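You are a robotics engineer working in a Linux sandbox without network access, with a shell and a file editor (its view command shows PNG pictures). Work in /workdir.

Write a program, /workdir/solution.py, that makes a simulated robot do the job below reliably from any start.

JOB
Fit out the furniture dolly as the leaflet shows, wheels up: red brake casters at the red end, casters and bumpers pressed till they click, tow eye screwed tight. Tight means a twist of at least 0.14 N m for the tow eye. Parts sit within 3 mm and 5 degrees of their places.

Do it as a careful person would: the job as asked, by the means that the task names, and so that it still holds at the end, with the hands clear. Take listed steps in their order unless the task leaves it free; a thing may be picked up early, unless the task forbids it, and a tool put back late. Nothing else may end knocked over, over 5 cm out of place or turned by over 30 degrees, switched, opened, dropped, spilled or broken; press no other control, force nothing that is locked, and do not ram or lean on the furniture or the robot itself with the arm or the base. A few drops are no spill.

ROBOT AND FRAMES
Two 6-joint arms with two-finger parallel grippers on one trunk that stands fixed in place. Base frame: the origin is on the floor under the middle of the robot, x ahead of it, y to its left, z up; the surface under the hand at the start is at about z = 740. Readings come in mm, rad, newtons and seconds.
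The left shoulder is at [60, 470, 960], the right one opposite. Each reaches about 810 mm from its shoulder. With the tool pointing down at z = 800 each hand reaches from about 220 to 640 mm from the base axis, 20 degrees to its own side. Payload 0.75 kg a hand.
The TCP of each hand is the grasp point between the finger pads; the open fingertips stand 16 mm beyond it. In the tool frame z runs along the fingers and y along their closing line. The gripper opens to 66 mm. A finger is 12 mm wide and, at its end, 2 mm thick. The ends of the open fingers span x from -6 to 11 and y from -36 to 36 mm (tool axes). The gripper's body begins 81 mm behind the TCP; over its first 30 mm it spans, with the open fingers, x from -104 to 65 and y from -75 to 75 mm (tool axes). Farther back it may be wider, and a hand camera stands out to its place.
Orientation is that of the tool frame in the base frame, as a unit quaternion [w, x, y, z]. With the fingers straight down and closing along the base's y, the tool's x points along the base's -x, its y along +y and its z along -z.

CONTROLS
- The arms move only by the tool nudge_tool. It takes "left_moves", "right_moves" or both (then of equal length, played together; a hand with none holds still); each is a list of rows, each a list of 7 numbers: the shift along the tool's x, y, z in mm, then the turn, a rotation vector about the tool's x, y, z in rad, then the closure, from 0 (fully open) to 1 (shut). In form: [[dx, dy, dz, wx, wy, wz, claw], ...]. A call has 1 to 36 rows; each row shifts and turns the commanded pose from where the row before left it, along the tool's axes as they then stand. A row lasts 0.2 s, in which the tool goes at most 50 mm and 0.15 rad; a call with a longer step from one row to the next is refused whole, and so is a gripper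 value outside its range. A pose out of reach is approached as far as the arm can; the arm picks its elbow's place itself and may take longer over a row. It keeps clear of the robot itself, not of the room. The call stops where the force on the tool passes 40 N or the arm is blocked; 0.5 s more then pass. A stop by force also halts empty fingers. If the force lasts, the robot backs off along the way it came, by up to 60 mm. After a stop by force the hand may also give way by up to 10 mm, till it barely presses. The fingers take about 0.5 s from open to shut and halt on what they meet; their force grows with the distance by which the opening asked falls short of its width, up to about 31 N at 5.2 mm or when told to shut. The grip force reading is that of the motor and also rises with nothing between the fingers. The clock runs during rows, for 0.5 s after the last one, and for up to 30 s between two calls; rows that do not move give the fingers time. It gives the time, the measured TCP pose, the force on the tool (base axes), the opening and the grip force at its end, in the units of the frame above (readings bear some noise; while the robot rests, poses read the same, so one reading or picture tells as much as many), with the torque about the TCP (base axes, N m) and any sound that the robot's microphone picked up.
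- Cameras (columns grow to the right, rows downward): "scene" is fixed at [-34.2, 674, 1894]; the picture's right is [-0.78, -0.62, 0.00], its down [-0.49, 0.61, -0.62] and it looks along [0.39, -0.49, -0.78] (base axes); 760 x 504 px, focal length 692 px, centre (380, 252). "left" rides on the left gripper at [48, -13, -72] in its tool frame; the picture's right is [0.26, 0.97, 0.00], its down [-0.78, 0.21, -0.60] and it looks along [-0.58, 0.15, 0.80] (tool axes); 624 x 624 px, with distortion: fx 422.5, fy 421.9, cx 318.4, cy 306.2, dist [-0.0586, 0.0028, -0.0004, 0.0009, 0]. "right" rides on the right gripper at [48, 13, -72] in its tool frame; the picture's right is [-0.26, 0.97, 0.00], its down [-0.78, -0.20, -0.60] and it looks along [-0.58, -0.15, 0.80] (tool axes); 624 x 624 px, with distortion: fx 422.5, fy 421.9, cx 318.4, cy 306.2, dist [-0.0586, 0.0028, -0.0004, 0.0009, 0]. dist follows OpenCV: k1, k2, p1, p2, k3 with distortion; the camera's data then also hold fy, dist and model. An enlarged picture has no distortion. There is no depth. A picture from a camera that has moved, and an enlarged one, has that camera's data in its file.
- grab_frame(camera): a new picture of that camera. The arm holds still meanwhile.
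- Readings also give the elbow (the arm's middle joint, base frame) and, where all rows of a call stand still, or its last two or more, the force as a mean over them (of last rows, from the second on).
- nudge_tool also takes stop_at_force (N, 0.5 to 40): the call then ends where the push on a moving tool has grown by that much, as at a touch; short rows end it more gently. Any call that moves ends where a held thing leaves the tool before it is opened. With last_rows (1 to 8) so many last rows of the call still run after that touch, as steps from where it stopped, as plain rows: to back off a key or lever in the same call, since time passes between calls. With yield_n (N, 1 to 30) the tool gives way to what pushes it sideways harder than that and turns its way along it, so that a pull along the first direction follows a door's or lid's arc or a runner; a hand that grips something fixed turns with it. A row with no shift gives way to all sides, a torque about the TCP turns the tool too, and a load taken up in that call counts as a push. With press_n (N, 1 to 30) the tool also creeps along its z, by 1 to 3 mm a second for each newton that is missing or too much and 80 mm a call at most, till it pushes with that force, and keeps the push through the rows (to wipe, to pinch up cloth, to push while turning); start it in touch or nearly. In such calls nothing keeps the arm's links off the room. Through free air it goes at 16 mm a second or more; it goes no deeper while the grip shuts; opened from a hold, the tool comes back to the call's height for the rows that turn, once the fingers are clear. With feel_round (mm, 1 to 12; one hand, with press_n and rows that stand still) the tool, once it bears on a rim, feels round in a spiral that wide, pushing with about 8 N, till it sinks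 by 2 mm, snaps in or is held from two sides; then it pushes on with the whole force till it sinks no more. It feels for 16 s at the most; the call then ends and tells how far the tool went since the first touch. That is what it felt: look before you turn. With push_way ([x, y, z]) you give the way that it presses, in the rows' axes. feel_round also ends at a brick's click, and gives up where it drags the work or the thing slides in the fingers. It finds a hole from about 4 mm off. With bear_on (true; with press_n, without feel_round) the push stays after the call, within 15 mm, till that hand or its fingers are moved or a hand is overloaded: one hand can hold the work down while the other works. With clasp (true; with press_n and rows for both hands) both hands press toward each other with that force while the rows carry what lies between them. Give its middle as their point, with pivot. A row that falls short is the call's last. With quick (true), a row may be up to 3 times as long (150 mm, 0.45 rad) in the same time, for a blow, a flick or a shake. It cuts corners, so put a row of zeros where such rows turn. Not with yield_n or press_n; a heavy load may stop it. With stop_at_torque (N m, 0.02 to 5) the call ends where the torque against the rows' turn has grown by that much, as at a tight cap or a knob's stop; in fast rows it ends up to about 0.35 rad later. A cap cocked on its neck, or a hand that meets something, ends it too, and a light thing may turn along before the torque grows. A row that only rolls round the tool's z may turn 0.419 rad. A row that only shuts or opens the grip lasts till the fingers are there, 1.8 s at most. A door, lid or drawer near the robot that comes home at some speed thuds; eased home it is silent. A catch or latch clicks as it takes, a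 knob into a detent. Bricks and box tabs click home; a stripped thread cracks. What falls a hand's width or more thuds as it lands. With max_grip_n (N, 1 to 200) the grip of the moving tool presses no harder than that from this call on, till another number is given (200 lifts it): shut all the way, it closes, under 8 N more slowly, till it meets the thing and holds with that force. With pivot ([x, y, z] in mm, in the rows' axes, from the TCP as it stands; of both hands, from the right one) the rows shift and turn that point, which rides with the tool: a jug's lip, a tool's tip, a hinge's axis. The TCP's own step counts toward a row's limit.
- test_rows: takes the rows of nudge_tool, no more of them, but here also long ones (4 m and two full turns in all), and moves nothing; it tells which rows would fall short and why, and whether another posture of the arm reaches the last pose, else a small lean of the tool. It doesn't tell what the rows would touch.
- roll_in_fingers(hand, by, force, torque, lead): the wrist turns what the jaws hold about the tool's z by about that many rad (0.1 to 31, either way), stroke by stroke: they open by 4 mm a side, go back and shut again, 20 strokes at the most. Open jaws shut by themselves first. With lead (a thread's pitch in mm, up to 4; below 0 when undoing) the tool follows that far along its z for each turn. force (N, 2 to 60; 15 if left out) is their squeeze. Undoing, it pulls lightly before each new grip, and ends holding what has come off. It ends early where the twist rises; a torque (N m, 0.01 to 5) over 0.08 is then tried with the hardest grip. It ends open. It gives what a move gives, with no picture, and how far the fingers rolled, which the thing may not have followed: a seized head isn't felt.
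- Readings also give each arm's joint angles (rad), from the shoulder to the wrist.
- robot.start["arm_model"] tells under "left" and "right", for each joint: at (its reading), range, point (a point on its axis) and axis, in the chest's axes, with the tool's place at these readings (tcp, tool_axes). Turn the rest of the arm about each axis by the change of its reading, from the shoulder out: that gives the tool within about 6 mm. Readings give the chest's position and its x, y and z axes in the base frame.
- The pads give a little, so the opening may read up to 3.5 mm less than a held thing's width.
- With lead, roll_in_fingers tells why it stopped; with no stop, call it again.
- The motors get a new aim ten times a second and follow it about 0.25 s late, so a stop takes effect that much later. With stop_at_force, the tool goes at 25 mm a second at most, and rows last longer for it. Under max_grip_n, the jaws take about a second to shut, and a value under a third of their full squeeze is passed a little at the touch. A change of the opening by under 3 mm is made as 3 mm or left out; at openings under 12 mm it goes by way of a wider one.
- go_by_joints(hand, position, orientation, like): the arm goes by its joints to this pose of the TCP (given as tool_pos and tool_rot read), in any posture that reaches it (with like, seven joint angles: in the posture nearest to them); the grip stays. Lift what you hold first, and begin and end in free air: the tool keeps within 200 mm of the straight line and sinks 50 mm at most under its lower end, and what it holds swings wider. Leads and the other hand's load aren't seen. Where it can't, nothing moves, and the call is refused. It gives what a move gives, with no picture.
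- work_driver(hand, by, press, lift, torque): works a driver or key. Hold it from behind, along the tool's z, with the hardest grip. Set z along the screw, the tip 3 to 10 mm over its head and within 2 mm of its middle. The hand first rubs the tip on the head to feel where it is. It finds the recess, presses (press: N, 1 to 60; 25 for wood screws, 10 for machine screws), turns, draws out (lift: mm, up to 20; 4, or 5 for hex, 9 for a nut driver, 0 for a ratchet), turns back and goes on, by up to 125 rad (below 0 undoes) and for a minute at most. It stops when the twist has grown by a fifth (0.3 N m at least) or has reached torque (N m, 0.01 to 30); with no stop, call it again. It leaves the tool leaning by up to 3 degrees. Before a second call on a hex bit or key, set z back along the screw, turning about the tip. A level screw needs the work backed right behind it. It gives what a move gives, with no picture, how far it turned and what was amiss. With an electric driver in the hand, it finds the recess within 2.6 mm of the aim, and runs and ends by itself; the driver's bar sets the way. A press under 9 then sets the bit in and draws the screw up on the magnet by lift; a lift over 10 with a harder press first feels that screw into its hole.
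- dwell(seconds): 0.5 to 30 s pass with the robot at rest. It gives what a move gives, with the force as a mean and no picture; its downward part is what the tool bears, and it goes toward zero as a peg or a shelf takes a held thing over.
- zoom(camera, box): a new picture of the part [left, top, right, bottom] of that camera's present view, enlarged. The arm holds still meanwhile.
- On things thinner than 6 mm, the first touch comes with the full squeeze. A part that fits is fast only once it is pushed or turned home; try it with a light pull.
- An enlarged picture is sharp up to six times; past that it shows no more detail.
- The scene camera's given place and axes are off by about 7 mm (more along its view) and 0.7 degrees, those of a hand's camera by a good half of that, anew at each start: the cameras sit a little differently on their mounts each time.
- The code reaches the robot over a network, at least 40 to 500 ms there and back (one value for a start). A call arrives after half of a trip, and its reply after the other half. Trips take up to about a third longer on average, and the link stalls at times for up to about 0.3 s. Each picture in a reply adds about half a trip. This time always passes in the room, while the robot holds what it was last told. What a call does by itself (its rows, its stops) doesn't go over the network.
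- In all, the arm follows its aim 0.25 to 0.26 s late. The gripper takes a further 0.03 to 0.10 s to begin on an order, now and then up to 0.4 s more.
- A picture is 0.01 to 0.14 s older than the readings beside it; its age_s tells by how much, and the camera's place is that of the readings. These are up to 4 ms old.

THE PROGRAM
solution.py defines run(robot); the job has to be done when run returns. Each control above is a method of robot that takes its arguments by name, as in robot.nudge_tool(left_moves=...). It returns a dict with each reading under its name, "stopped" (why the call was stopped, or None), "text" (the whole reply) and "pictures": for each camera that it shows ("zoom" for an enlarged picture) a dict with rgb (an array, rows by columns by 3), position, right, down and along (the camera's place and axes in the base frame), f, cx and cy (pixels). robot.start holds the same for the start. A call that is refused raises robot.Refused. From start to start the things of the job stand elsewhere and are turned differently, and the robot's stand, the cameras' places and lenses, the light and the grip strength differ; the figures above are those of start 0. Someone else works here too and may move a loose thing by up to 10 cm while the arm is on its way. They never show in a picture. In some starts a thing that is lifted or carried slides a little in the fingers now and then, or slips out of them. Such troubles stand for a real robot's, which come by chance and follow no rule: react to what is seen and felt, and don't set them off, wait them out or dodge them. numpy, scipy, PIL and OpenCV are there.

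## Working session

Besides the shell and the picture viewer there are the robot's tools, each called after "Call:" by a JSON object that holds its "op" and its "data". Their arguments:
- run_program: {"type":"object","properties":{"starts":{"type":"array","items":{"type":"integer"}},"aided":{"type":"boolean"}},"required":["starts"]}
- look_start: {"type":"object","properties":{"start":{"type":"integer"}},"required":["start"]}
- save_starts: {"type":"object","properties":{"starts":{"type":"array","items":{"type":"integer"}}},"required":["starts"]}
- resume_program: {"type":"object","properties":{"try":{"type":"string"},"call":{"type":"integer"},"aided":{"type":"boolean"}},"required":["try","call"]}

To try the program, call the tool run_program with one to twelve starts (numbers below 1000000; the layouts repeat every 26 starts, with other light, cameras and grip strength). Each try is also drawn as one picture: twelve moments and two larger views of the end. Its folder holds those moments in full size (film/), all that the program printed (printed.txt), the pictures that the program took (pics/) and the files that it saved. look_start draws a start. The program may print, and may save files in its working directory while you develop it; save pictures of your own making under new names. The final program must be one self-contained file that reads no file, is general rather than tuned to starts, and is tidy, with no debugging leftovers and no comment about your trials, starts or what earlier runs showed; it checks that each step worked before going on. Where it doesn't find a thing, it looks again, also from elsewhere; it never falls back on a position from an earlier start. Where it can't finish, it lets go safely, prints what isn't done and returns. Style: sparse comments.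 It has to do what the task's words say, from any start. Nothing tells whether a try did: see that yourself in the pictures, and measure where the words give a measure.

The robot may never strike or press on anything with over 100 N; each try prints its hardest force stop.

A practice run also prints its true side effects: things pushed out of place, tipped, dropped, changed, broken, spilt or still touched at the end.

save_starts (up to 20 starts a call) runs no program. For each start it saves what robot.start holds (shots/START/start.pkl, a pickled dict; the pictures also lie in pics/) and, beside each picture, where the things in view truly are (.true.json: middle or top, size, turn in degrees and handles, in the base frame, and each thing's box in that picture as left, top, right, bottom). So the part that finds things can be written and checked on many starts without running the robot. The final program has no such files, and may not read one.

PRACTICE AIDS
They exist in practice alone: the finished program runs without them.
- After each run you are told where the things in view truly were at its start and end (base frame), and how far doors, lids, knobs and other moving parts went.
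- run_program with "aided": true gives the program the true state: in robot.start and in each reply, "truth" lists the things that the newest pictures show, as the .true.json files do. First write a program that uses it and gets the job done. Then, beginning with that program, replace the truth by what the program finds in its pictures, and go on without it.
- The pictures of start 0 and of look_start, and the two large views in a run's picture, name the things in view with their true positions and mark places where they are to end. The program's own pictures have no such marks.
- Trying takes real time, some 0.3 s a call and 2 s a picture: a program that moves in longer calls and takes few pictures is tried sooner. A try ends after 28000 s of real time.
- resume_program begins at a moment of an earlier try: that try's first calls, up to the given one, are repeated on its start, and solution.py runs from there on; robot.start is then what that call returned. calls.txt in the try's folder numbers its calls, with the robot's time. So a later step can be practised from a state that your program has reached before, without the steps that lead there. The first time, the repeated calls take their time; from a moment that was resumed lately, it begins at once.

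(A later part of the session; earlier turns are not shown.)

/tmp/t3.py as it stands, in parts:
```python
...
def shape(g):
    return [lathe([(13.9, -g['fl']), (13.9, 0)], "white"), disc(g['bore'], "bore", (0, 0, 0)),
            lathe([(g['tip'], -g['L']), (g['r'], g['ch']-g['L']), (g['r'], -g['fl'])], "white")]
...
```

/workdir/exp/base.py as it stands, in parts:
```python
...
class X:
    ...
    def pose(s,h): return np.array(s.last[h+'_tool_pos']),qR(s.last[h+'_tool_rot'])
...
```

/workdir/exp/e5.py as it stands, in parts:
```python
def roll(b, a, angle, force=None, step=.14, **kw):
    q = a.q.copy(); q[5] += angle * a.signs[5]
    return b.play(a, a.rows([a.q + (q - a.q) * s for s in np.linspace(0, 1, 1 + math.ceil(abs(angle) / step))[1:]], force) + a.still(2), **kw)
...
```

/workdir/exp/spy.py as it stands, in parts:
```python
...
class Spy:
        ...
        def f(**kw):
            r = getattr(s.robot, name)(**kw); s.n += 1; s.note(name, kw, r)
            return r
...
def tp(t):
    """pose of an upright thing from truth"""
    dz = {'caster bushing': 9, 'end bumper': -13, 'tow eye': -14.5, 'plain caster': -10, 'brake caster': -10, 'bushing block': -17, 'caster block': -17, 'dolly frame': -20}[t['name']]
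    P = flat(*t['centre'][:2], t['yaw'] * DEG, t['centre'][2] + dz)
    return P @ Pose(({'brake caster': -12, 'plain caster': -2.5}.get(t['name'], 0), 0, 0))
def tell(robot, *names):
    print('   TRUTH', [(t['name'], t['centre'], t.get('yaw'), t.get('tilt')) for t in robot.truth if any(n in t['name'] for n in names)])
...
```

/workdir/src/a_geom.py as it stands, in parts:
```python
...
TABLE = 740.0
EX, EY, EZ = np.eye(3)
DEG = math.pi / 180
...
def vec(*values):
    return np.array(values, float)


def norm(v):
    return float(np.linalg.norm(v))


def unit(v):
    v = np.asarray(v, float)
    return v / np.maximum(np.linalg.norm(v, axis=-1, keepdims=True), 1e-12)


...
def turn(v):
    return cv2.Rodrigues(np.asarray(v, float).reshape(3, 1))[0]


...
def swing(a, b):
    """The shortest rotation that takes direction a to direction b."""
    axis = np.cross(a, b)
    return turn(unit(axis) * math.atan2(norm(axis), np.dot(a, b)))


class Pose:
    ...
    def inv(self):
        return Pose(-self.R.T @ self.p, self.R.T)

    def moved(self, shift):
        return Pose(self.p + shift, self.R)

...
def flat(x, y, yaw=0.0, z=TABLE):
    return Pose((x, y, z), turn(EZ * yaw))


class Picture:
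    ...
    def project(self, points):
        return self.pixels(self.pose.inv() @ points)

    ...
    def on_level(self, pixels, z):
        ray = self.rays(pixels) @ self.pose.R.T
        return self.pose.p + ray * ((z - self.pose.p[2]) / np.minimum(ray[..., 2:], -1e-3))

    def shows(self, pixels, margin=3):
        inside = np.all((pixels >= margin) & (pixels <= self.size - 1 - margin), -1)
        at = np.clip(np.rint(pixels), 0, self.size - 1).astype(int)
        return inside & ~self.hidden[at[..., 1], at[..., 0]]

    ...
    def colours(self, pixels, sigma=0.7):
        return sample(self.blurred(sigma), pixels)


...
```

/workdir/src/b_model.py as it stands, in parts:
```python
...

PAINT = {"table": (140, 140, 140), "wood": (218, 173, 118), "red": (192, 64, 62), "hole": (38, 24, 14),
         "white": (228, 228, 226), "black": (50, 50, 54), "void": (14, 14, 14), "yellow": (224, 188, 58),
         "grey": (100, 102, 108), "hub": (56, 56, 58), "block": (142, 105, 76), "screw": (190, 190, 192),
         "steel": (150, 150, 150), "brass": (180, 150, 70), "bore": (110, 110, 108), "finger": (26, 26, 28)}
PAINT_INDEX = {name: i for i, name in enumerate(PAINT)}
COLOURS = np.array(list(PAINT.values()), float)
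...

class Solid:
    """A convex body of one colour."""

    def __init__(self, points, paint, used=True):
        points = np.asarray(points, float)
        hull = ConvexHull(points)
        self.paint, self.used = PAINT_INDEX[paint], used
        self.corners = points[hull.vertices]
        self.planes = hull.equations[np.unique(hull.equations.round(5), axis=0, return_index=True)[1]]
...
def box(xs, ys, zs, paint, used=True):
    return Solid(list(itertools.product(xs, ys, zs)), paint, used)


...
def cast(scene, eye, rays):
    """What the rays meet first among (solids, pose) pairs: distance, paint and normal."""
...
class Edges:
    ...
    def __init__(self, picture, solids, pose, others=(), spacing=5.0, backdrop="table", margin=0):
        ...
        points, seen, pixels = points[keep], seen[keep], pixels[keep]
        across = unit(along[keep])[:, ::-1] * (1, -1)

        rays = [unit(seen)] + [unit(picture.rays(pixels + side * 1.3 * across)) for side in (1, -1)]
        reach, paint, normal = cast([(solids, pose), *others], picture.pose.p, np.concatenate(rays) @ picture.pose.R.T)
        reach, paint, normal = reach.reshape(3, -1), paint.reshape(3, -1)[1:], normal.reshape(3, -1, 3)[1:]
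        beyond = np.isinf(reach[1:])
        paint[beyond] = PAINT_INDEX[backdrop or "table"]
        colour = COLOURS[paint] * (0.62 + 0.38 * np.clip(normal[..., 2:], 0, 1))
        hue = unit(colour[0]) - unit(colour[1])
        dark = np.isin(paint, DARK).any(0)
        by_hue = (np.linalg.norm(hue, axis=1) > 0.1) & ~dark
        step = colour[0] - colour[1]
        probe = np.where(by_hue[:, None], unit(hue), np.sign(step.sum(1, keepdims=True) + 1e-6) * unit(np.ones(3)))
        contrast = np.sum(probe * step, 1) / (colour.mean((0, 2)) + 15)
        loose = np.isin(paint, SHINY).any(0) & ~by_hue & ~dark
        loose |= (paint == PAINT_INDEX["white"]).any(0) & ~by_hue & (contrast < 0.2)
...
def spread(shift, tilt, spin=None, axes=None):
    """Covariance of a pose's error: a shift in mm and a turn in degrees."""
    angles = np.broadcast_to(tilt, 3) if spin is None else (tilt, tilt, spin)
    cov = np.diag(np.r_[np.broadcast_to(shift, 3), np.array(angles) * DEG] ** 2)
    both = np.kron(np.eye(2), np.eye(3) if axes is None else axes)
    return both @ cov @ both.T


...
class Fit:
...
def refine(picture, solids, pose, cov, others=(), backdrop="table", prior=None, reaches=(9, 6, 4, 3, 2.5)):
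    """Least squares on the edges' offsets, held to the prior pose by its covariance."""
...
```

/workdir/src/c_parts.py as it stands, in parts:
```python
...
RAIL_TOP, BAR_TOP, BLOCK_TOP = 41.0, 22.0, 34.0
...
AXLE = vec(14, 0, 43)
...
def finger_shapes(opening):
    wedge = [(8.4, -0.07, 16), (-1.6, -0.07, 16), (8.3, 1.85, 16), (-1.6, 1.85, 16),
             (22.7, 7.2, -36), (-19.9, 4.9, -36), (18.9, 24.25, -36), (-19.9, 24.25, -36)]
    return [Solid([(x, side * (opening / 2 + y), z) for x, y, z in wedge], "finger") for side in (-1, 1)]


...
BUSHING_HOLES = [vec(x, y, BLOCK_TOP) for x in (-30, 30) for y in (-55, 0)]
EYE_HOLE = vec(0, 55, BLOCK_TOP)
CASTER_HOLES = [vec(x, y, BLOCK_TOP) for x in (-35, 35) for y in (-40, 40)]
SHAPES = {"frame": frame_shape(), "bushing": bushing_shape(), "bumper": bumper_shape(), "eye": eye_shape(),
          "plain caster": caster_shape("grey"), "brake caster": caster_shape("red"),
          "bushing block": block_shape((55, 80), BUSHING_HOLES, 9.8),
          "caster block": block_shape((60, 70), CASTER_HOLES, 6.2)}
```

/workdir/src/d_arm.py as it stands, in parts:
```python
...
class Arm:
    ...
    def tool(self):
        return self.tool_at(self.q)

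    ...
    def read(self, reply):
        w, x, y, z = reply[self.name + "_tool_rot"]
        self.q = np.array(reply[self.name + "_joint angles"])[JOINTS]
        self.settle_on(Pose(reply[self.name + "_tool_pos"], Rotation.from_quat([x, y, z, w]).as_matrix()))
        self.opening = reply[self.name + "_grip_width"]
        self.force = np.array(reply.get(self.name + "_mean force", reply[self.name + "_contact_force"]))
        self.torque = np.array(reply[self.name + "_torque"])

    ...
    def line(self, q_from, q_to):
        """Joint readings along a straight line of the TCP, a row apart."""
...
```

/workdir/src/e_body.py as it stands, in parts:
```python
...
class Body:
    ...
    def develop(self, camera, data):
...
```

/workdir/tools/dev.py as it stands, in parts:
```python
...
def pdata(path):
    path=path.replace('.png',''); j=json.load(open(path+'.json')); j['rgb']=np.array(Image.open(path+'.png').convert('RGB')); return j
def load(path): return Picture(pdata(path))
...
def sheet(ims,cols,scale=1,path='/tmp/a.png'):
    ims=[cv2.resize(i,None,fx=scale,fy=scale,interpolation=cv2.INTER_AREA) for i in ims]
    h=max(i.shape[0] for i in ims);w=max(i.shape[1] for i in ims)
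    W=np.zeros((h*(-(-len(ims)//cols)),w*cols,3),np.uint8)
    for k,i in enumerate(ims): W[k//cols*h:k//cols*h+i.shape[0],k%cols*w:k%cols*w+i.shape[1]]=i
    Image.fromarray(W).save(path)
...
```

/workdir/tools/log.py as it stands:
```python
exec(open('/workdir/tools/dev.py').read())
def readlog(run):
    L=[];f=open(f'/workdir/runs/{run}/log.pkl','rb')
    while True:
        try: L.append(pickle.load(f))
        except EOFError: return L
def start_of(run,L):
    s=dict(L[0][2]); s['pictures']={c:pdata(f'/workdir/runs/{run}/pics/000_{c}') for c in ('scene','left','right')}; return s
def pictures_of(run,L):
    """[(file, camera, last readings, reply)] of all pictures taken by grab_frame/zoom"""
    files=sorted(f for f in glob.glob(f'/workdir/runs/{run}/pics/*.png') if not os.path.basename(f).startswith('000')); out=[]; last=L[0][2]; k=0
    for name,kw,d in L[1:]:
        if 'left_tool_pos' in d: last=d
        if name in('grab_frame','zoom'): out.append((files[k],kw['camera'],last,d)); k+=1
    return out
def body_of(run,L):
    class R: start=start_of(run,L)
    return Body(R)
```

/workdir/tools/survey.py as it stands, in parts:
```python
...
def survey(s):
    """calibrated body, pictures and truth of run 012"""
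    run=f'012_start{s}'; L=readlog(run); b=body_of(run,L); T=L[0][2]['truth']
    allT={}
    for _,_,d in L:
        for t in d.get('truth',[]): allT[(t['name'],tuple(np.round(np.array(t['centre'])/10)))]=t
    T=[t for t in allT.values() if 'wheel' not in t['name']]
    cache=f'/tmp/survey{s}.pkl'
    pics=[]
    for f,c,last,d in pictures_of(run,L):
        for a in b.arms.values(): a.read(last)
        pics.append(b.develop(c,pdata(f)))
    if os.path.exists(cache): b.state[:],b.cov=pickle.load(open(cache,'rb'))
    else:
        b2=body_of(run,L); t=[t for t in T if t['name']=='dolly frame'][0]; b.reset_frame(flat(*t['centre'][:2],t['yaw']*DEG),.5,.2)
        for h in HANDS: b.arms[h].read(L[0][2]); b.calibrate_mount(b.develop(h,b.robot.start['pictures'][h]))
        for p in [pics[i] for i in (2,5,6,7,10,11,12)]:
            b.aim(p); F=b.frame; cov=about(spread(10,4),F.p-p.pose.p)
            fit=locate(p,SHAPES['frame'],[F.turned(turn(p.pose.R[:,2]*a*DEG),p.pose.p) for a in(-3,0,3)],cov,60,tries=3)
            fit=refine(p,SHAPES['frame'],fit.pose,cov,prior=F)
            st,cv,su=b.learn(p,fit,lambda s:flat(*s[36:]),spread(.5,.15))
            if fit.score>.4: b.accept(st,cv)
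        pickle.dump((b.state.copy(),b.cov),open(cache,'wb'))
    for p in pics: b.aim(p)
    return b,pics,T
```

View /tmp/a.png

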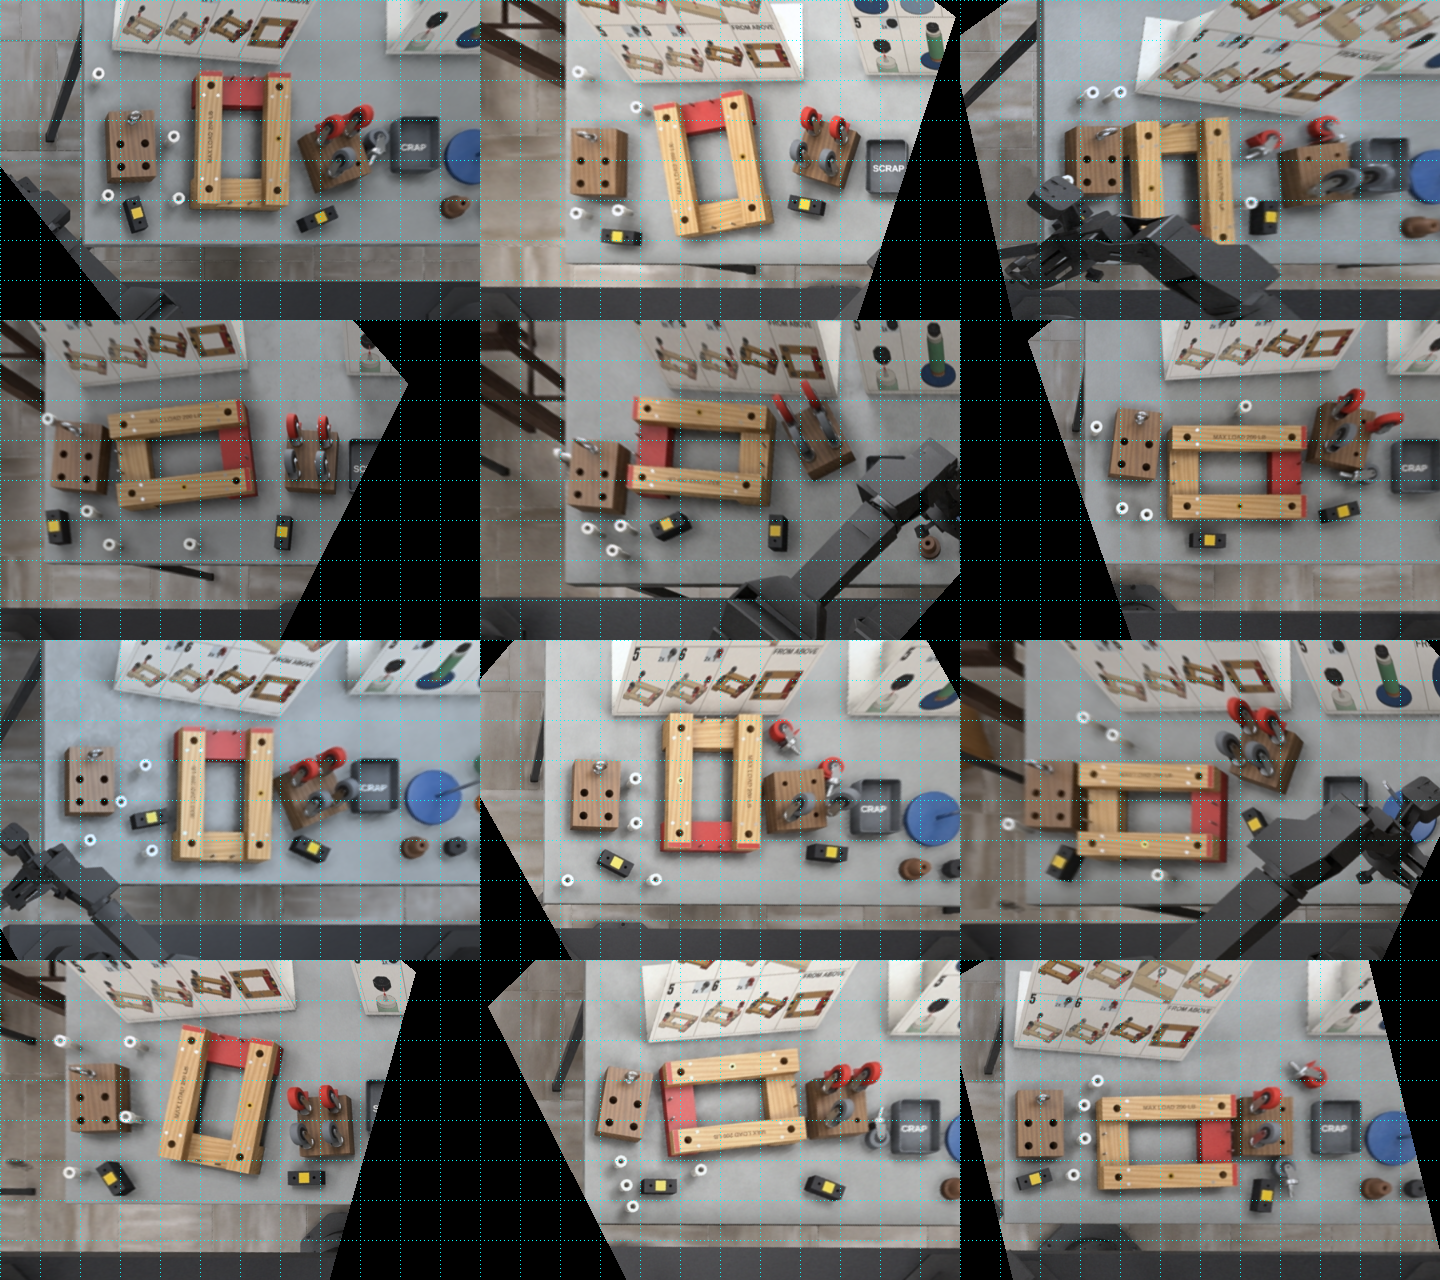

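```bash
cd /workdir
cat > /tmp/t.py <<'EOF'
exec(open('/workdir/tools/survey.py').read())
src=open('/workdir/exp/spy.py').read(); exec(src[src.index('def tp('):src.index('def tell')])
KIND={'dolly frame':'frame','caster bushing':'bushing','end bumper':'bumper','tow eye':'eye'}
rows={}
for s in range(12):
    b,pics,T=survey(s)
    scene=[(SHAPES[KIND.get(t['name'],t['name'])],tp(t)) for t in T if KIND.get(t['name'],t['name']) in SHAPES and (t.get('tilt') or 0)<10]
    for i in (1,2,3,4,5,9,10):
        p=pics[i]; st=2
        px=np.stack(np.meshgrid(np.arange(0,p.size[0],st),np.arange(0,p.size[1],st)),-1)
        rays=unit(p.rays(px.reshape(-1,2)))@p.pose.R.T
        reach,paint,n=cast(scene,p.pose.p,rays); paint=paint.reshape(px.shape[:2])
        g=p.on_level(px,740); area=(g[...,0]>320)&(g[...,0]<640)&(abs(g[...,1])<350)
        ok=p.shows(px)&(ndimage.maximum_filter(paint,3)==ndimage.minimum_filter(paint,3))&((paint>0)|area)
        c=p.colours(px); tab=np.median(c[ok&(paint==0)],0)
        if i in(2,5,10): print(s,i,tab,end=' | ')
        c=c/tab*140
        for k,name in enumerate(PAINT):
            v=c[ok&(paint==k)]
            if len(v): rows.setdefault((name,i>3),[]).append(v[np.random.randint(len(v),size=min(len(v),300))])
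    print()
for (name,hand),v in sorted(rows.items()):
    v=np.concatenate(v); l=v.mean(1)+10; f=np.c_[np.log(l/150),(v[:,0]-v[:,1])/l,(v[:,1]-v[:,2])/l]
    print('%7s %d'%(name,hand),len(v),*[np.percentile(f[:,k],[5,25,50,75,95]) for k in range(3)])
EOF
python3 /tmp/t.py
```

```text
0 2 [124.04 127.43 129.5 ] | 0 5 [120.23 124.22 127.16] | 0 10 [146.82 146.99 146.71] | 
1 2 [169.65 169.89 168.33] | 1 5 [169.34 169.98 170.78] | 1 10 [165.06 165.2  165.27] | 
2 2 [119.28 120.54 122.96] | 2 5 [101.41 101.1  101.09] | 2 10 [109.99 109.62 109.77] | 
3 2 [109.6  110.57 111.59] | 3 5 [111.22 114.35 117.18] | 3 10 [120.46 120.5  120.67] | 
4 2 [118.92 119.27 118.37] | 4 5 [113.75 114.58 114.28] | 4 10 [107.55 107.8  107.92] | 
5 2 [122.92 122.92 122.18] | 5 5 [115.   115.37 114.87] | 5 10 [114.54 114.39 114.45] | 
6 2 [147.57 156.78 165.44] | 6 5 [137.98 138.23 137.91] | 6 10 [113.43 113.35 112.9 ] | 
7 2 [166.27 165.75 165.08] | 7 5 [180.78 180.48 180.59] | 7 10 [177.08 176.88 177.19] | 
8 2 [126.49 126.22 124.9 ] | 8 5 [104.17 104.09 103.57] | 8 10 [136.03 136.45 137.07] | 
9 2 [147.34 147.99 148.17] | 9 5 [144.67 147.8  150.51] | 9 10 [143.05 143.18 143.24] | 
10 2 [167.71 167.85 166.92] | 10 5 [165.39 165.31 165.5 ] | 10 10 [180.13 180.77 181.23] | 
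11 2 [146.68 147.36 148.  ] | 11 5 [142.   143.06 144.55] | 11 10 [121.2  121.57 122.76] | 
  black 0 10800 [-1.56 -1.35 -0.83 -0.74 -0.58] [-0.02 -0.01  0.    0.01  0.04] [-0.06 -0.05 -0.03 -0.02  0.02]
  black 1 7841 [-1.42 -0.82 -0.74 -0.66 -0.5 ] [-0.02 -0.    0.    0.01  0.05] [-0.06 -0.05 -0.04 -0.02  0.02]
  block 0 10800 [-1.   -0.63 -0.29 -0.11 -0.01] [0.17 0.22 0.24 0.27 0.32] [0.11 0.15 0.18 0.21 0.25]
  block 1 13614 [-1.   -0.7  -0.24 -0.09  0.11] [0.17 0.21 0.23 0.26 0.31] [0.11 0.15 0.18 0.21 0.25]
   bore 0 1392 [-1.   -0.65 -0.34 -0.12  0.08] [0.01 0.02 0.03 0.04 0.07] [0.02 0.04 0.05 0.06 0.1 ]
   bore 1 2091 [-1.93 -0.95 -0.46 -0.11  0.28] [0.01 0.02 0.04 0.06 0.12] [0.01 0.04 0.05 0.08 0.13]
  brass 0 9 [-0.16 -0.08 -0.01  0.09  0.31] [0.1  0.27 0.27 0.31 0.31] [0.44 0.61 0.65 0.66 0.67]
  brass 1 197 [-0.22 -0.14  0.05  0.46  0.62] [0.03 0.18 0.27 0.32 0.34] [0.45 0.6  0.66 0.7  0.74]
   grey 0 6646 [-0.77 -0.56 -0.33 -0.14  0.01] [-0.04 -0.02 -0.02 -0.01  0.01] [-0.06 -0.05 -0.04 -0.03 -0.01]
   grey 1 3678 [-0.81 -0.61 -0.4  -0.15  0.02] [-0.03 -0.02 -0.02 -0.01  0.02] [-0.05 -0.05 -0.04 -0.03 -0.01]
   hole 0 6963 [-2.04 -1.63 -1.35 -1.03 -0.78] [0.24 0.32 0.35 0.4  0.53] [0.14 0.25 0.31 0.36 0.42]
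   hole 1 8986 [-2.44 -1.94 -1.5  -1.17 -0.83] [0.17 0.32 0.37 0.43 0.66] [0.04 0.2  0.28 0.35 0.43]
    hub 0 1709 [-1.57 -1.46 -1.37 -1.27 -1.11] [-0.    0.02  0.05  0.07  0.13] [-0.04 -0.01 -0.    0.02  0.04]
    hub 1 806 [-1.73 -1.52 -1.37 -1.19 -0.79] [0.   0.02 0.04 0.08 0.28] [-0.02 -0.    0.01  0.04  0.06]
    red 0 9565 [-0.97 -0.53 -0.29 -0.18 -0.05] [0.01 0.8  0.9  1.01 1.22] [-0.01  0.01  0.02  0.05  0.09]
    red 1 7722 [-1.05 -0.66 -0.27 -0.17 -0.04] [0.66 0.8  0.9  1.02 1.24] [-0.    0.01  0.03  0.05  0.1 ]
  screw 0 402 [0.05 0.21 0.34 0.48 0.65] [-0.03 -0.02 -0.01  0.    0.02] [-0.06 -0.03 -0.02 -0.    0.01]
  screw 1 977 [-0.    0.15  0.32  0.47  0.75] [-0.06 -0.01 -0.    0.01  0.03] [-0.07 -0.02 -0.01  0.    0.03]
  steel 0 8849 [-1.14 -0.67 -0.48 -0.29  0.2 ] [-0.01  0.02  0.08  0.19  0.31] [-0.02  0.02  0.06  0.13  0.24]
  steel 1 8240 [-1.36 -0.72 -0.46 -0.24  0.26] [-0.01  0.02  0.06  0.2   0.31] [-0.02  0.01  0.05  0.14  0.26]
  table 0 10800 [-0.67 -0.18  0.    0.07  0.16] [-0.02 -0.01 -0.    0.01  0.02] [-0.02 -0.    0.    0.01  0.03]
  table 1 14400 [-0.61 -0.16 -0.    0.08  0.21] [-0.02 -0.01 -0.    0.01  0.03] [-0.02 -0.    0.    0.01  0.03]
   void 0 130 [-2.5  -2.32 -2.19 -1.92 -1.41] [-0.06 -0.    0.04  0.09  0.2 ] [-0.07 -0.04 -0.02  0.01  0.05]
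   void 1 688 [-2.67 -2.54 -2.33 -1.98 -0.91] [-0.03  0.    0.03  0.07  0.2 ] [-0.06 -0.04 -0.01  0.02  0.06]
  white 0 6869 [-0.35 -0.1   0.21  0.48  0.63] [-0.04 -0.01  0.01  0.03  0.04] [-0.03 -0.01  0.02  0.04  0.06]
  white 1 6605 [-0.35 -0.01  0.38  0.55  0.75] [-0.03 -0.01  0.01  0.03  0.06] [-0.02 -0.01  0.01  0.04  0.07]
   wood 0 10800 [-0.48  0.04  0.13  0.18  0.27] [0.14 0.2  0.22 0.25 0.32] [0.2  0.24 0.26 0.28 0.32]
   wood 1 8517 [-0.47 -0.02  0.12  0.19  0.32] [0.13 0.21 0.23 0.25 0.32] [0.21 0.24 0.27 0.29 0.32]
 yellow 0 4601 [0.04 0.08 0.13 0.18 0.33] [0.06 0.13 0.2  0.22 0.23] [0.47 0.65 0.71 0.8  0.84]
 yellow 1 5414 [0.07 0.15 0.17 0.2  0.31] [0.03 0.15 0.21 0.22 0.23] [0.44 0.59 0.72 0.77 0.86]
```

```bash
cd /workdir; python3 - <<'EOF'
import re
s=open('src/b_model.py').read()
a=s.index('PAINT = {'); b=s.index('PAINT_INDEX =')
s=s[:a]+'''PAINT = {"table": (140, 140, 140), "wood": (206, 167, 121), "red": (185, 73, 71), "hole": (39, 26, 15),
         "white": (238, 236, 232), "black": (58, 58, 61), "void": (14, 14, 14), "yellow": (229, 193, 67),
         "grey": (110, 112, 117), "hub": (54, 54, 55), "block": (146, 114, 91), "screw": (195, 196, 199),
         "steel": (140, 133, 127), "brass": (180, 150, 70), "bore": (103, 99, 94), "finger": (26, 26, 28)}
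'''+s[b:]
s=s.replace('''        colour = COLOURS[paint] * (0.62 + 0.38 * np.clip(normal[..., 2:], 0, 1))''','''        colour = shaded(paint, normal)''')
s=s.replace('''class Solid:''','''def shaded(paint, normal):
    return COLOURS[paint] * (0.6 + 0.4 * np.clip(normal[..., 2:], 0, 1))


class Solid:''')
open('src/b_model.py','w').write(s)
EOF
cat > src/f_search.py <<'EOF'


# ---------------------------------------------------------------- finding things in a picture

def resting(kind, down):
    """The pose in which a thing rests on a level with this direction of its own pointing down."""
    R = swing(unit(down), -EZ) if unit(down)[2] < 0.999 else turn(EX * math.pi)
    corners = np.concatenate([solid.corners for solid in SHAPES[kind]]) @ R.T
    return Pose(-EZ * corners[:, 2].min(), R)


class Looks:
    """How a kind of thing is sought: the colour and size of its telling patch, and the ways it may rest."""

    def __init__(self, kind, paint, patch, size, period, step, downs):
        self.paint, self.patch, self.size = PAINT_INDEX[paint], vec(*patch), size
        self.stances = [resting(kind, down) for down in downs]
        self.period, self.step = period * DEG, step * DEG
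        self.corners = np.concatenate([solid.corners for solid in SHAPES[kind]])

    def yaws(self, stance):
        period = self.period if abs(stance.R[2, 2]) > 0.99 else 2 * math.pi
        return np.arange(0, period - 1e-6, self.step)


CASTER_DOWNS = [-EZ, (0, 1, -0.04), (0, -1, -0.04)]
LOOKS = {"frame": Looks("frame", "wood", (0, 0, RAIL_TOP), 260, 360, 6, [-EZ]),
         "bushing block": Looks("bushing block", "block", (0, 0, BLOCK_TOP), 110, 360, 10, [-EZ]),
         "caster block": Looks("caster block", "block", (0, 0, BLOCK_TOP), 110, 180, 10, [-EZ]),
         "brake caster": Looks("brake caster", "red", AXLE, 36, 360, 20, CASTER_DOWNS),
         "plain caster": Looks("plain caster", "hub", AXLE, 26, 360, 20, CASTER_DOWNS),
         "bumper": Looks("bumper", "black", (0, 0, 13), 40, 180, 15, [-EZ, EZ, EX, EY]),
         "bushing": Looks("bushing", "white", (0, 0, 5), 22, 20, 20, [-EZ, (1, 0, -0.2), EZ]),
         "eye": Looks("eye", "steel", (0, 0, 15), 30, 180, 20, [(0, 1, 0.17)])}
TONE_SPREAD = np.array([{"table": (0.2, 0.03, 0.03), "red": (0.25, 0.17, 0.05), "yellow": (0.15, 0.07, 0.13),
                         "hole": (0.45, 0.1, 0.12), "bore": (0.55, 0.04, 0.04), "void": (0.5, 0.07, 0.05),
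                         "steel": (0.5, 0.09, 0.08), "brass": (0.3, 0.1, 0.1), "hub": (0.25, 0.04, 0.035),
                         "grey": (0.17, 0.022, 0.022)}.get(name, (0.19, 0.04, 0.04)) for name in PAINT])


def tones(rgb):
    light = rgb.mean(-1, keepdims=True) + 10
    return np.concatenate([np.log(light / 150), -np.diff(rgb, axis=-1) / light], -1)


def misfit(seen, paint, normal):
    """Negative log likelihood of seen tones for a paint."""
    width = TONE_SPREAD[paint]
    miss = (seen - tones(shaded(paint, normal))) / width
    return np.minimum(np.sum(miss * miss, -1) / 2 + np.log(width / TONE_SPREAD[0]).sum(-1), 9)


def pixel_grid(low, high, step):
    return np.stack(np.meshgrid(np.arange(low[0], high[0], step), np.arange(low[1], high[1], step)), -1)


class Evidence:
    """A picture set against the things already known; what they leave unexplained speaks for a new one."""
    STEP = 2

    def __init__(self, picture, known):
        self.picture, self.known = picture, known
        self.pixels = pixel_grid((0, 0), picture.size, self.STEP)
        rays = unit(picture.rays(self.pixels)) @ picture.pose.R.T
        depth, paint, normal = (a.reshape(rays.shape[:2] + a.shape[1:]) for a in cast(known, picture.pose.p, rays.reshape(-1, 3)))
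        self.usable = picture.shows(self.pixels, 1) & (rays[..., 2] < -0.1)
        self.bare = np.isinf(depth) & self.usable
        self.depth = ndimage.maximum_filter(depth, 3)
        rgb, ground = picture.colours(self.pixels), picture.on_level(self.pixels, TABLE)
        plain = self.bare & (np.ptp(rgb, axis=2) < 0.15 * rgb.mean(2)) & (rgb.mean(2) > 70)
        plain &= (np.abs(ground[..., 0] - 480) < 170) & (np.abs(ground[..., 1]) < 400)
        self.tones = tones(rgb * (140 / np.median(rgb[plain], 0) if plain.sum() > 500 else 1)).astype(np.float32)
        self.unexplained = misfit(self.tones, paint, normal)
        for shift in ((2, 0), (-2, 0), (0, 2), (0, -2)):
            near = misfit(self.tones, np.roll(paint, shift, (0, 1)), np.roll(normal, shift, (0, 1)))
            self.unexplained = np.minimum(self.unexplained, near + 1)

    def gain(self, paint, normal, at=np.s_[:]):
        return np.clip((self.unexplained[at] - misfit(self.tones[at], paint, normal)) / 3, -1, 1) * self.usable[at]

    def seeds(self, looks, inside, count):
        """Pixels where a patch of the telling colour is, within the area asked for."""
        points = self.picture.on_level(self.pixels, TABLE + 25)
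        allowed = inside(points) & self.usable
        if not allowed.any():
            return []
        scale = self.picture.f[0] / np.median(np.linalg.norm(points[allowed] - self.picture.pose.p, axis=1))
        size = max(3, int(looks.size * scale / self.STEP))
        patch = ndimage.gaussian_filter(np.maximum(self.gain(looks.paint, unit(vec(0.5, 0, 1))), 0), size / 3.5) * allowed
        peaks = np.flatnonzero((patch == ndimage.maximum_filter(patch, size)) & (patch > 0.12))
        return self.pixels.reshape(-1, 2)[peaks[np.argsort(-patch.flat[peaks])][:count]]

    def match(self, kind, pose, play):
        """Shift a thing by up to `play` mm to where its colours explain the most; gives the merit and the pose."""
        picture, looks = self.picture, LOOKS[kind]
        outline = picture.project(pose @ looks.corners)
        low, high = outline.min(0), outline.max(0)
        step = max(math.sqrt(np.prod(high - low)) / (36 if kind == "frame" else 20), 1)
        pixels = pixel_grid(low - 2 * step, high + 2.5 * step, step)
        depth, paint, normal = cast([(SHAPES[kind], pose)], picture.pose.p, unit(picture.rays(pixels.reshape(-1, 2))) @ picture.pose.R.T)
        body = np.isfinite(depth).reshape(pixels.shape[:2])
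        rim = (ndimage.binary_dilation(body, iterations=2) & ~body).ravel()
        body, pixels = body.ravel(), pixels.reshape(-1, 2)
        anchor = pose @ looks.patch
        scale = picture.f[0] / norm(anchor - picture.pose.p)
        if body.sum() < 20:
            return -1.0, pose

        def cells(chosen, shifts):
            at = np.rint((pixels[chosen] + shifts[:, None]) / self.STEP).astype(int)
            return np.clip(at[..., 1], 0, self.bare.shape[0] - 1), np.clip(at[..., 0], 0, self.bare.shape[1] - 1)

        shift = np.zeros(2)
        for reach in (play * scale, play * scale / 3.5):
            shifts = shift + pixel_grid((-3, -3), (4, 4), 1).reshape(-1, 2) * reach / 3
            at = cells(body, shifts)
            merit = (self.gain(paint[body], normal[body], at) * (self.depth[at] > depth[body] - 8)).sum(1)
            merit -= np.maximum(self.gain(looks.paint, EZ, cells(rim, shifts)), 0).sum(1)
            shift = shifts[merit.argmax()]
        area = (step / scale) ** 2
        return merit.max() * area, pose.moved(picture.on_level(picture.project(anchor) + shift, anchor[2]) - anchor)

    def best_of(self, kind, guesses, play):
        """The pose among the guesses that both colours and edges bear out best."""
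        ranked = sorted((self.match(kind, guess, play) for guess in guesses), key=lambda match: -match[0])
        best = Fit(guesses[0])
        best.merit = best.rank = 0.0
        for merit, pose in ranked[:4]:
            if merit > max(0.7 * ranked[0][0], 0):
                fit = refine(self.picture, SHAPES[kind], pose, spread((8, 8, 1.5), 1, 10), self.known)
                fit.merit = self.match(kind, fit.pose, 1.5)[0]
                fit.rank = fit.merit * fit.score
                best = fit if fit.rank > best.rank else best
        return best

    def search(self, kind, inside, count, holes=(), level=lambda point: TABLE):
        """Fits of a kind of thing: upright in the given holes, and resting wherever its colour shows."""
        picture, looks = self.picture, LOOKS[kind]
        fits = [self.best_of(kind, [Pose(hole, turn(EZ * yaw)) for yaw in looks.yaws(Pose())], 5)
                for hole in holes if picture.shows(picture.project(hole), 12)]
        for seed in self.seeds(looks, inside, count):
            guesses = []
            for stance in looks.stances:
                height = (stance @ looks.patch)[2]
                spot = picture.on_level(seed, level(picture.on_level(seed, TABLE + RAIL_TOP + height)) + height)
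                guesses += [Pose(spot, turn(EZ * yaw) @ stance.R) @ Pose(-looks.patch) for yaw in looks.yaws(stance)]
            fits.append(self.best_of(kind, guesses, 0.3 * looks.size + 6))
        return [fit for fit in fits if fit.rank > 0 and inside(fit.pose.p)]
EOF
cat > /tmp/t.py <<'EOF'
exec(open('/workdir/tools/survey.py').read())
src=open('/workdir/exp/spy.py').read(); exec(src[src.index('def tp('):src.index('def tell')])
KIND={'dolly frame':'frame','caster bushing':'bushing','end bumper':'bumper','tow eye':'eye'}
inside=lambda p:(p[...,0]>240)&(p[...,0]<730)&(p[...,1]>-450)&(p[...,1]<490)
for s in map(int,sys.argv[1:]):
    b,pics,T=survey(s); t0=time.time(); known=[]; print('START',s)
    for kind in ('frame','bushing block','caster block'):
        fits=sorted(Evidence(pics[0],known).search(kind,inside,3),key=lambda f:-f.rank)
        t=[t for t in T if KIND.get(t['name'],t['name'])==kind]
        print(kind,'%.1fs'%(time.time()-t0),[(t['centre'][:2],t['yaw']) for t in t],' | '.join('%s y%.0f s%.2f m%.0f'%(f.pose.p.round(),f.pose.yaw/DEG,f.score,f.merit) for f in fits))
        known.append((SHAPES[kind],fits[0].pose))
EOF
export OMP_NUM_THREADS=1; python3 /tmp/t.py 0 1 2 3 4 5 > /tmp/o1 & python3 /tmp/t.py 6 7 8 9 10 11 > /tmp/o2; wait; cat /tmp/o1 /tmp/o2
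```

```text
START 0
frame 0.7s [([535.0, 15.0], -1.0)] [535.  15. 740.] y-1 s0.99 m44764
bushing block 1.2s [([524.0, 282.0], -88.0)] [525. 281. 740.] y-88 s0.99 m17565 | [ 511. -213.  740.] y-71 s0.45 m6612
caster block 1.4s [([502.0, -220.0], -71.0)] [ 503. -221.  740.] y109 s0.67 m8133
START 1
frame 0.7s [([481.0, 1.0], 10.0)] [481.   1. 740.] y10 s0.99 m45186
bushing block 1.3s [([486.0, 287.0], -90.0)] [488. 288. 740.] y-91 s1.00 m15609 | [ 521. -280.  740.] y72 s0.45 m8757
caster block 1.6s [([512.0, -274.0], -107.0)] [ 512. -273.  740.] y72 s0.65 m10728
START 2
frame 0.8s [([422.0, 86.0], -177.0)] [422.  87. 740.] y-177 s0.54 m20726
bushing block 1.4s [([490.0, 285.0], -90.0)] [489. 283. 740.] y-89 s0.87 m13713 | [ 465. -253.  740.] y-83 s0.51 m8337
caster block 1.8s [([455.0, -257.0], -84.0)] [ 456. -259.  740.] y98 s0.77 m9059
START 3
frame 0.7s [([550.0, 127.0], -83.0)] [550. 128. 740.] y-83 s0.97 m45340
bushing block 1.2s [([545.0, 380.0], -95.0)] [548. 382. 740.] y-96 s0.98 m11896 | [ 548. -188.  740.] y-93 s0.39 m7368
caster block 1.4s [([540.0, -183.0], -93.0)] [ 538. -183.  739.] y87 s0.59 m9512
START 4
frame 0.7s [([555.0, 27.0], 86.0)] [555.  27. 740.] y86 s0.94 m40656
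bushing block 1.3s [([496.0, 284.0], -95.0)] [497. 286. 740.] y-96 s0.94 m13550 | [ 598. -254.  740.] y-63 s0.52 m5022
caster block 1.5s [([586.0, -255.0], -63.0)] [ 587. -254.  740.] y117 s0.73 m7056
START 5
frame 0.7s [([510.0, -75.0], -90.0)] [510. -75. 740.] y-90 s0.99 m46583
bushing block 1.2s [([581.0, 169.0], -97.0)] [581. 167. 740.] y-97 s1.00 m19610 | [ 609. -341.  740.] y-103 s0.37 m8828
caster block 1.4s [([601.0, -334.0], -103.0)] [ 600. -336.  740.] y77 s0.77 m9828
START 6
frame 0.7s [([505.0, 60.0], -1.0)] [505.  60. 740.] y-1 s0.94 m44832
bushing block 1.2s [([540.0, 385.0], -90.0)] [541. 384. 740.] y-90 s0.99 m15319 | [ 511. -157.  740.] y-68 s0.39 m6079
caster block 1.6s [([511.0, -160.0], -67.0)] [ 511. -162.  740.] y113 s0.62 m7563
START 7
frame 1.1s [([530.0, 39.0], 179.0)] [530.  39. 740.] y179 s0.96 m45302
bushing block 1.7s [([503.0, 319.0], -92.0)] [504. 318. 740.] y-92 s0.99 m17782 | [ 499. -168.  740.] y-86 s0.37 m8968
caster block 2.1s [([491.0, -171.0], -86.0)] [ 490. -172.  740.] y94 s0.88 m11784
START 8
frame 0.8s [([456.0, 91.0], -91.0)] [456.  91. 740.] y-91 s0.93 m37688
bushing block 1.3s [([499.0, 331.0], -92.0)] [499. 332. 740.] y-94 s0.94 m9477 | [ 607. -186.  740.] y-109 s0.46 m6217
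caster block 1.6s [([598.0, -180.0], -109.0)] [ 600. -178.  740.] y70 s0.61 m7439
START 9
frame 0.7s [([542.0, 29.0], -11.0)] [542.  29. 740.] y-11 s0.98 m42670
bushing block 1.2s [([547.0, 330.0], -88.0)] [548. 331. 739.] y-88 s0.97 m13449 | [ 491. -226.  740.] y-86 s0.39 m8449
caster block 1.4s [([481.0, -223.0], -86.0)] [ 481. -221.  739.] y94 s0.70 m9408
START 10
frame 0.7s [([534.0, -16.0], 96.0)] [534. -16. 740.] y96 s0.92 m44293
bushing block 1.3s [([532.0, 249.0], -99.0)] [533. 248. 740.] y-100 s0.98 m17730 | [ 537. -279.  740.] y94 s0.41 m8776
caster block 1.5s [([527.0, -276.0], -85.0)] [ 526. -278.  740.] y95 s0.66 m10107
START 11
frame 0.7s [([440.0, 101.0], -89.0)] [439. 101. 741.] y-89 s0.96 m45550
bushing block 1.3s [([486.0, 408.0], -89.0)] [487. 407. 739.] y-90 s1.00 m18806 | [ 490. -144.  740.] y-90 s0.47 m7584
caster block 1.7s [([480.0, -140.0], -90.0)] [ 480. -139.  740.] y90 s0.74 m9493
```

```bash
cd /workdir; cat > /tmp/t.py <<'EOF'
exec(open('/workdir/tools/survey.py').read())
src=open('/workdir/exp/spy.py').read(); exec(src[src.index('def tp('):src.index('def tell')])
KIND={'dolly frame':'frame','caster bushing':'bushing','end bumper':'bumper','tow eye':'eye'}
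inside=lambda p:(p[...,0]>240)&(p[...,0]<730)&(p[...,1]>-450)&(p[...,1]<490)
out=[]
for s in map(int,sys.argv[2:]):
    b,pics,T=survey(s); t0=time.time(); known=[]; P={}
    for kind in ('frame','bushing block','caster block'):
        P[kind]=max(Evidence(pics[0],known).search(kind,inside,2),key=lambda f:f.rank).pose; known.append((SHAPES[kind],P[kind]))
    holes={'brake caster':P['caster block']@CASTER_HOLES,'plain caster':P['caster block']@CASTER_HOLES,'bushing':P['bushing block']@BUSHING_HOLES,'eye':P['bushing block']@[EYE_HOLE]}
    for i in (1,2,3,4,5,9,10,13):
        E=Evidence(pics[i],known)
        for kind in ('brake caster','plain caster','bumper','bushing','eye'):
            for f in E.search(kind,inside,5 if kind!='eye' else 0,holes.get(kind,())):
                c=f.pose@vec(0,0,{'bumper':13,'bushing':-9,'eye':14.5}.get(kind,10))
                d=min([(norm(c-t['centre']),k) for k,t in enumerate(T) if KIND.get(t['name'],t['name'])==kind]+[(999,-1)])
                out.append((s,i,kind,d[0],d[1],f.score,f.merit,f.count,f.pose.p,f.pose.R))
    print(s,time.time()-t0)
pickle.dump(out,open(sys.argv[1],'wb'))
EOF
export OMP_NUM_THREADS=1; python3 /tmp/t.py /tmp/r1.pkl 0 1 2 3 4 5 > /tmp/o1 & python3 /tmp/t.py /tmp/r2.pkl 6 7 8 9 10 11 > /tmp/o2; wait; cat /tmp/o1 /tmp/o2 | tr '\n' ' '
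cat > /tmp/u.py <<'EOF'
import pickle,numpy as np,cv2
from PIL import Image
R=pickle.load(open('/tmp/r1.pkl','rb'))+pickle.load(open('/tmp/r2.pkl','rb'))
W=np.full((400,1500,3),255,np.uint8)
for k,(kind,top) in enumerate((('brake caster',2500),('plain caster',2500),('bumper',4500),('bushing',1200),('eye',700))):
    cv2.rectangle(W,(k*300+5,5),(k*300+295,395),(0,0,0)); cv2.putText(W,kind+' %d'%top,(k*300+10,20),0,.5,(0,0,0))
    for r in R:
        if r[2]==kind:
            col=((0,150,0) if r[1]<4 else (0,120,255)) if r[3]<17 else ((255,0,0) if r[1]<4 else (255,150,0))
            cv2.circle(W,(int(k*300+5+290*r[5]),int(395-390*min(r[6]/top,1))),2,col,-1)
Image.fromarray(W).save('/tmp/a.png')
EOF
python3 /tmp/u.py
```

```text
0 30.471259355545044 1 28.54250168800354 2 36.24203419685364 3 31.75775647163391 4 30.668996334075928 5 27.99835729598999 6 30.35091495513916 7 28.682145833969116 8 33.46051239967346 9 33.19551062583923 10 29.863035678863525 11 32.0081901550293 
```

View /tmp/a.png

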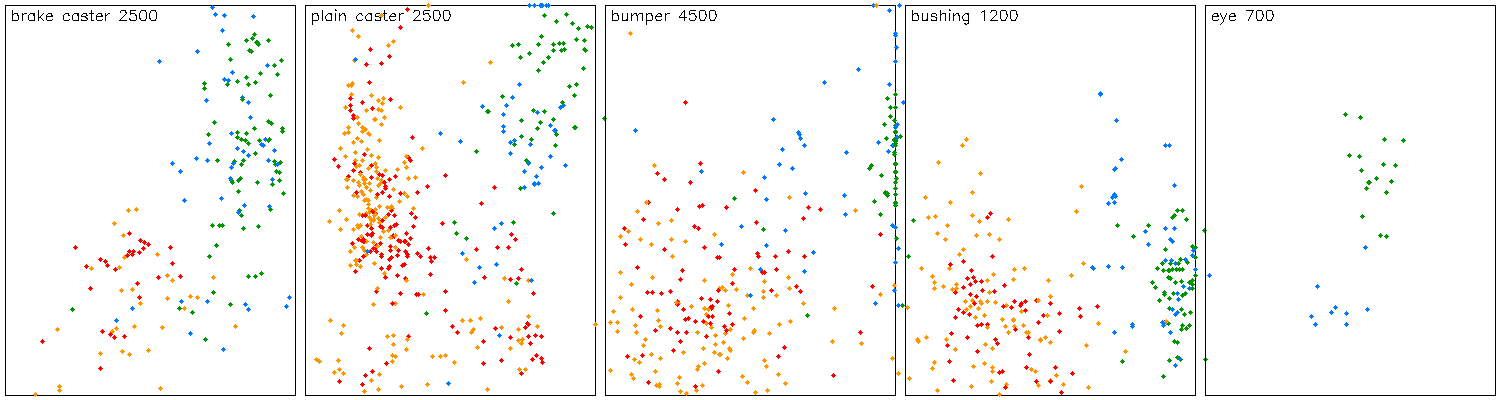

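```bash
cd /workdir; cat > /tmp/t.py <<'EOF'
exec(open('/workdir/tools/log.py').read())
run='007_start9'; L=readlog(run); b=body_of(run,L); ims=[]
def hand(o):
    S=finger_shapes(o)+[box((-25,25),(s*(o/2+5),s*(o/2+42)),(-81,-36),'finger') for s in(-1,1)]
    return S+[box((-35,35),(-62,62),(-111,-81),'finger'),box((-104,-50),(-21,21),(-135,-90),'finger'),box((36,65),(-28,28),(-100,-66),'finger'),box((-35,35),(-35,35),(-200,-111),'finger')]
for f,c,last,d in pictures_of(run,L):
    if 'zoom' in f and c=='scene':
        for a in b.arms.values(): a.read(last)
        p=b.develop(c,pdata(f)); img=(np.clip(p.rgb/255,0,1)**.55*255).astype(np.uint8).copy()
        a=min(b.arms.values(),key=lambda a:norm(p.project(a.tool.p)-p.centre*0-p.size/2)); T=a.tool
        print(f,a.name,a.opening,T.p,(T.inv()@p.pose.p),p.f)
        for k,s in enumerate(hand(a.opening)):
            for e in s.ends:
                u=np.rint(p.project(T@e)).astype(int); cv2.line(img,tuple(u[0]),tuple(u[1]),[(0,255,0),(0,255,255),(255,255,0),(255,0,255)][k//2],1)
        ims.append(img)
sheet(ims[:6],3,.85)
EOF
python3 /tmp/t.py
```

```text
/workdir/runs/007_start9/pics/042_zoom.png left 65.9 [351.38  79.08 927.12] [-681.58  562.18   82.8 ] [2144.7 2144.7]
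/workdir/runs/007_start9/pics/046_zoom.png left 65.9 [351.3  81.9 924.8] [-512.3  -726.4    61.75] [2144.7 2144.7]
/workdir/runs/007_start9/pics/050_zoom.png left 65.9 [349.59  82.08 924.92] [-466.54 -757.18   54.26] [2144.7 2144.7]
```

View /tmp/a.png

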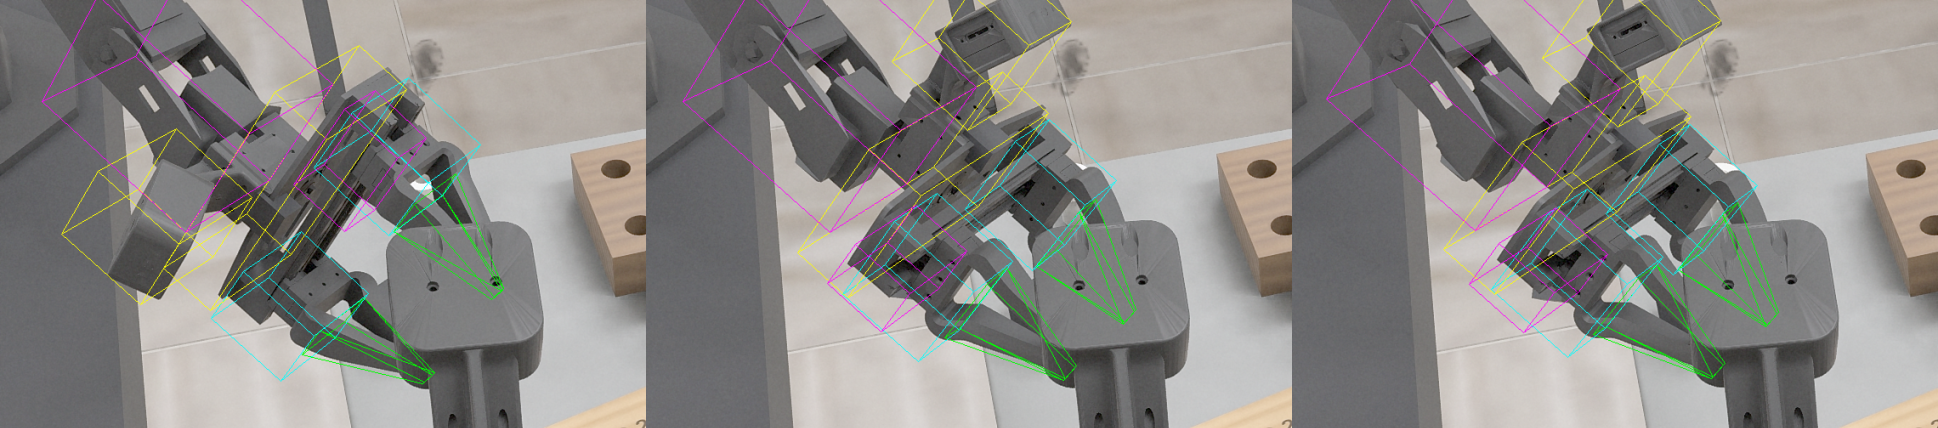

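```bash
cd /workdir; python3 - <<'EOF'
exec(open('/workdir/tools/log.py').read())
run='012_start0'; L=readlog(run); b=body_of(run,L)
for a in b.arms.values(): print(a.limits.T/DEG, a.signs, a.upper,a.fore,a.hand,a.crook,a.q/DEG)
import collections
c=collections.Counter()
for run in sorted(os.listdir('runs')):
    if os.path.exists(f'runs/{run}/log.pkl'):
        for n,kw,d in readlog(run):
            for l in d.get('text','').split('\n'):
                if not l.startswith(('t:','left','right','chest')): c[l[:110] if len(l)<200 else l[:40]]+=1
            if d.get('stopped'): c['STOP '+str(d['stopped'])[:150]]+=1
print([k for k in c if 'heard' in k or 'STOP' in k or c[k]>8][:40]); print([k for k in readlog('006_start12')[30][2]])
print([ (k,v) for n,kw,d in readlog('006_start12') if 'snap' in d.get('text','') for k,v in d.items() if 'snap' in str(v) and k!='text'])
EOF
```

```text
[[-175. -104.    2. -175. -105. -175.]
 [ 175.   70.  178.  175.  126.  175.]] [-1.  1.  1. -1.  1. -1.] 305.8343015425182 300.02221584445977 199.70791875541235 0.19585860713487108 [49.64  2.95 82.89 -0.09 94.69 49.59]
[[-175. -104.    2. -175. -105. -175.]
 [ 175.   70.  178.  175.  126.  175.]] [1. 1. 1. 1. 1. 1.] 305.85490023865873 300.02908191397 199.7146420867704 0.19580185378079318 [ 60.69  19.31  59.46   0.06 101.91  60.65]Traceback (most recent call last):
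  File "<stdin>", line 8, in <module>
ValueError: too many values to unpack (expected 3)
```

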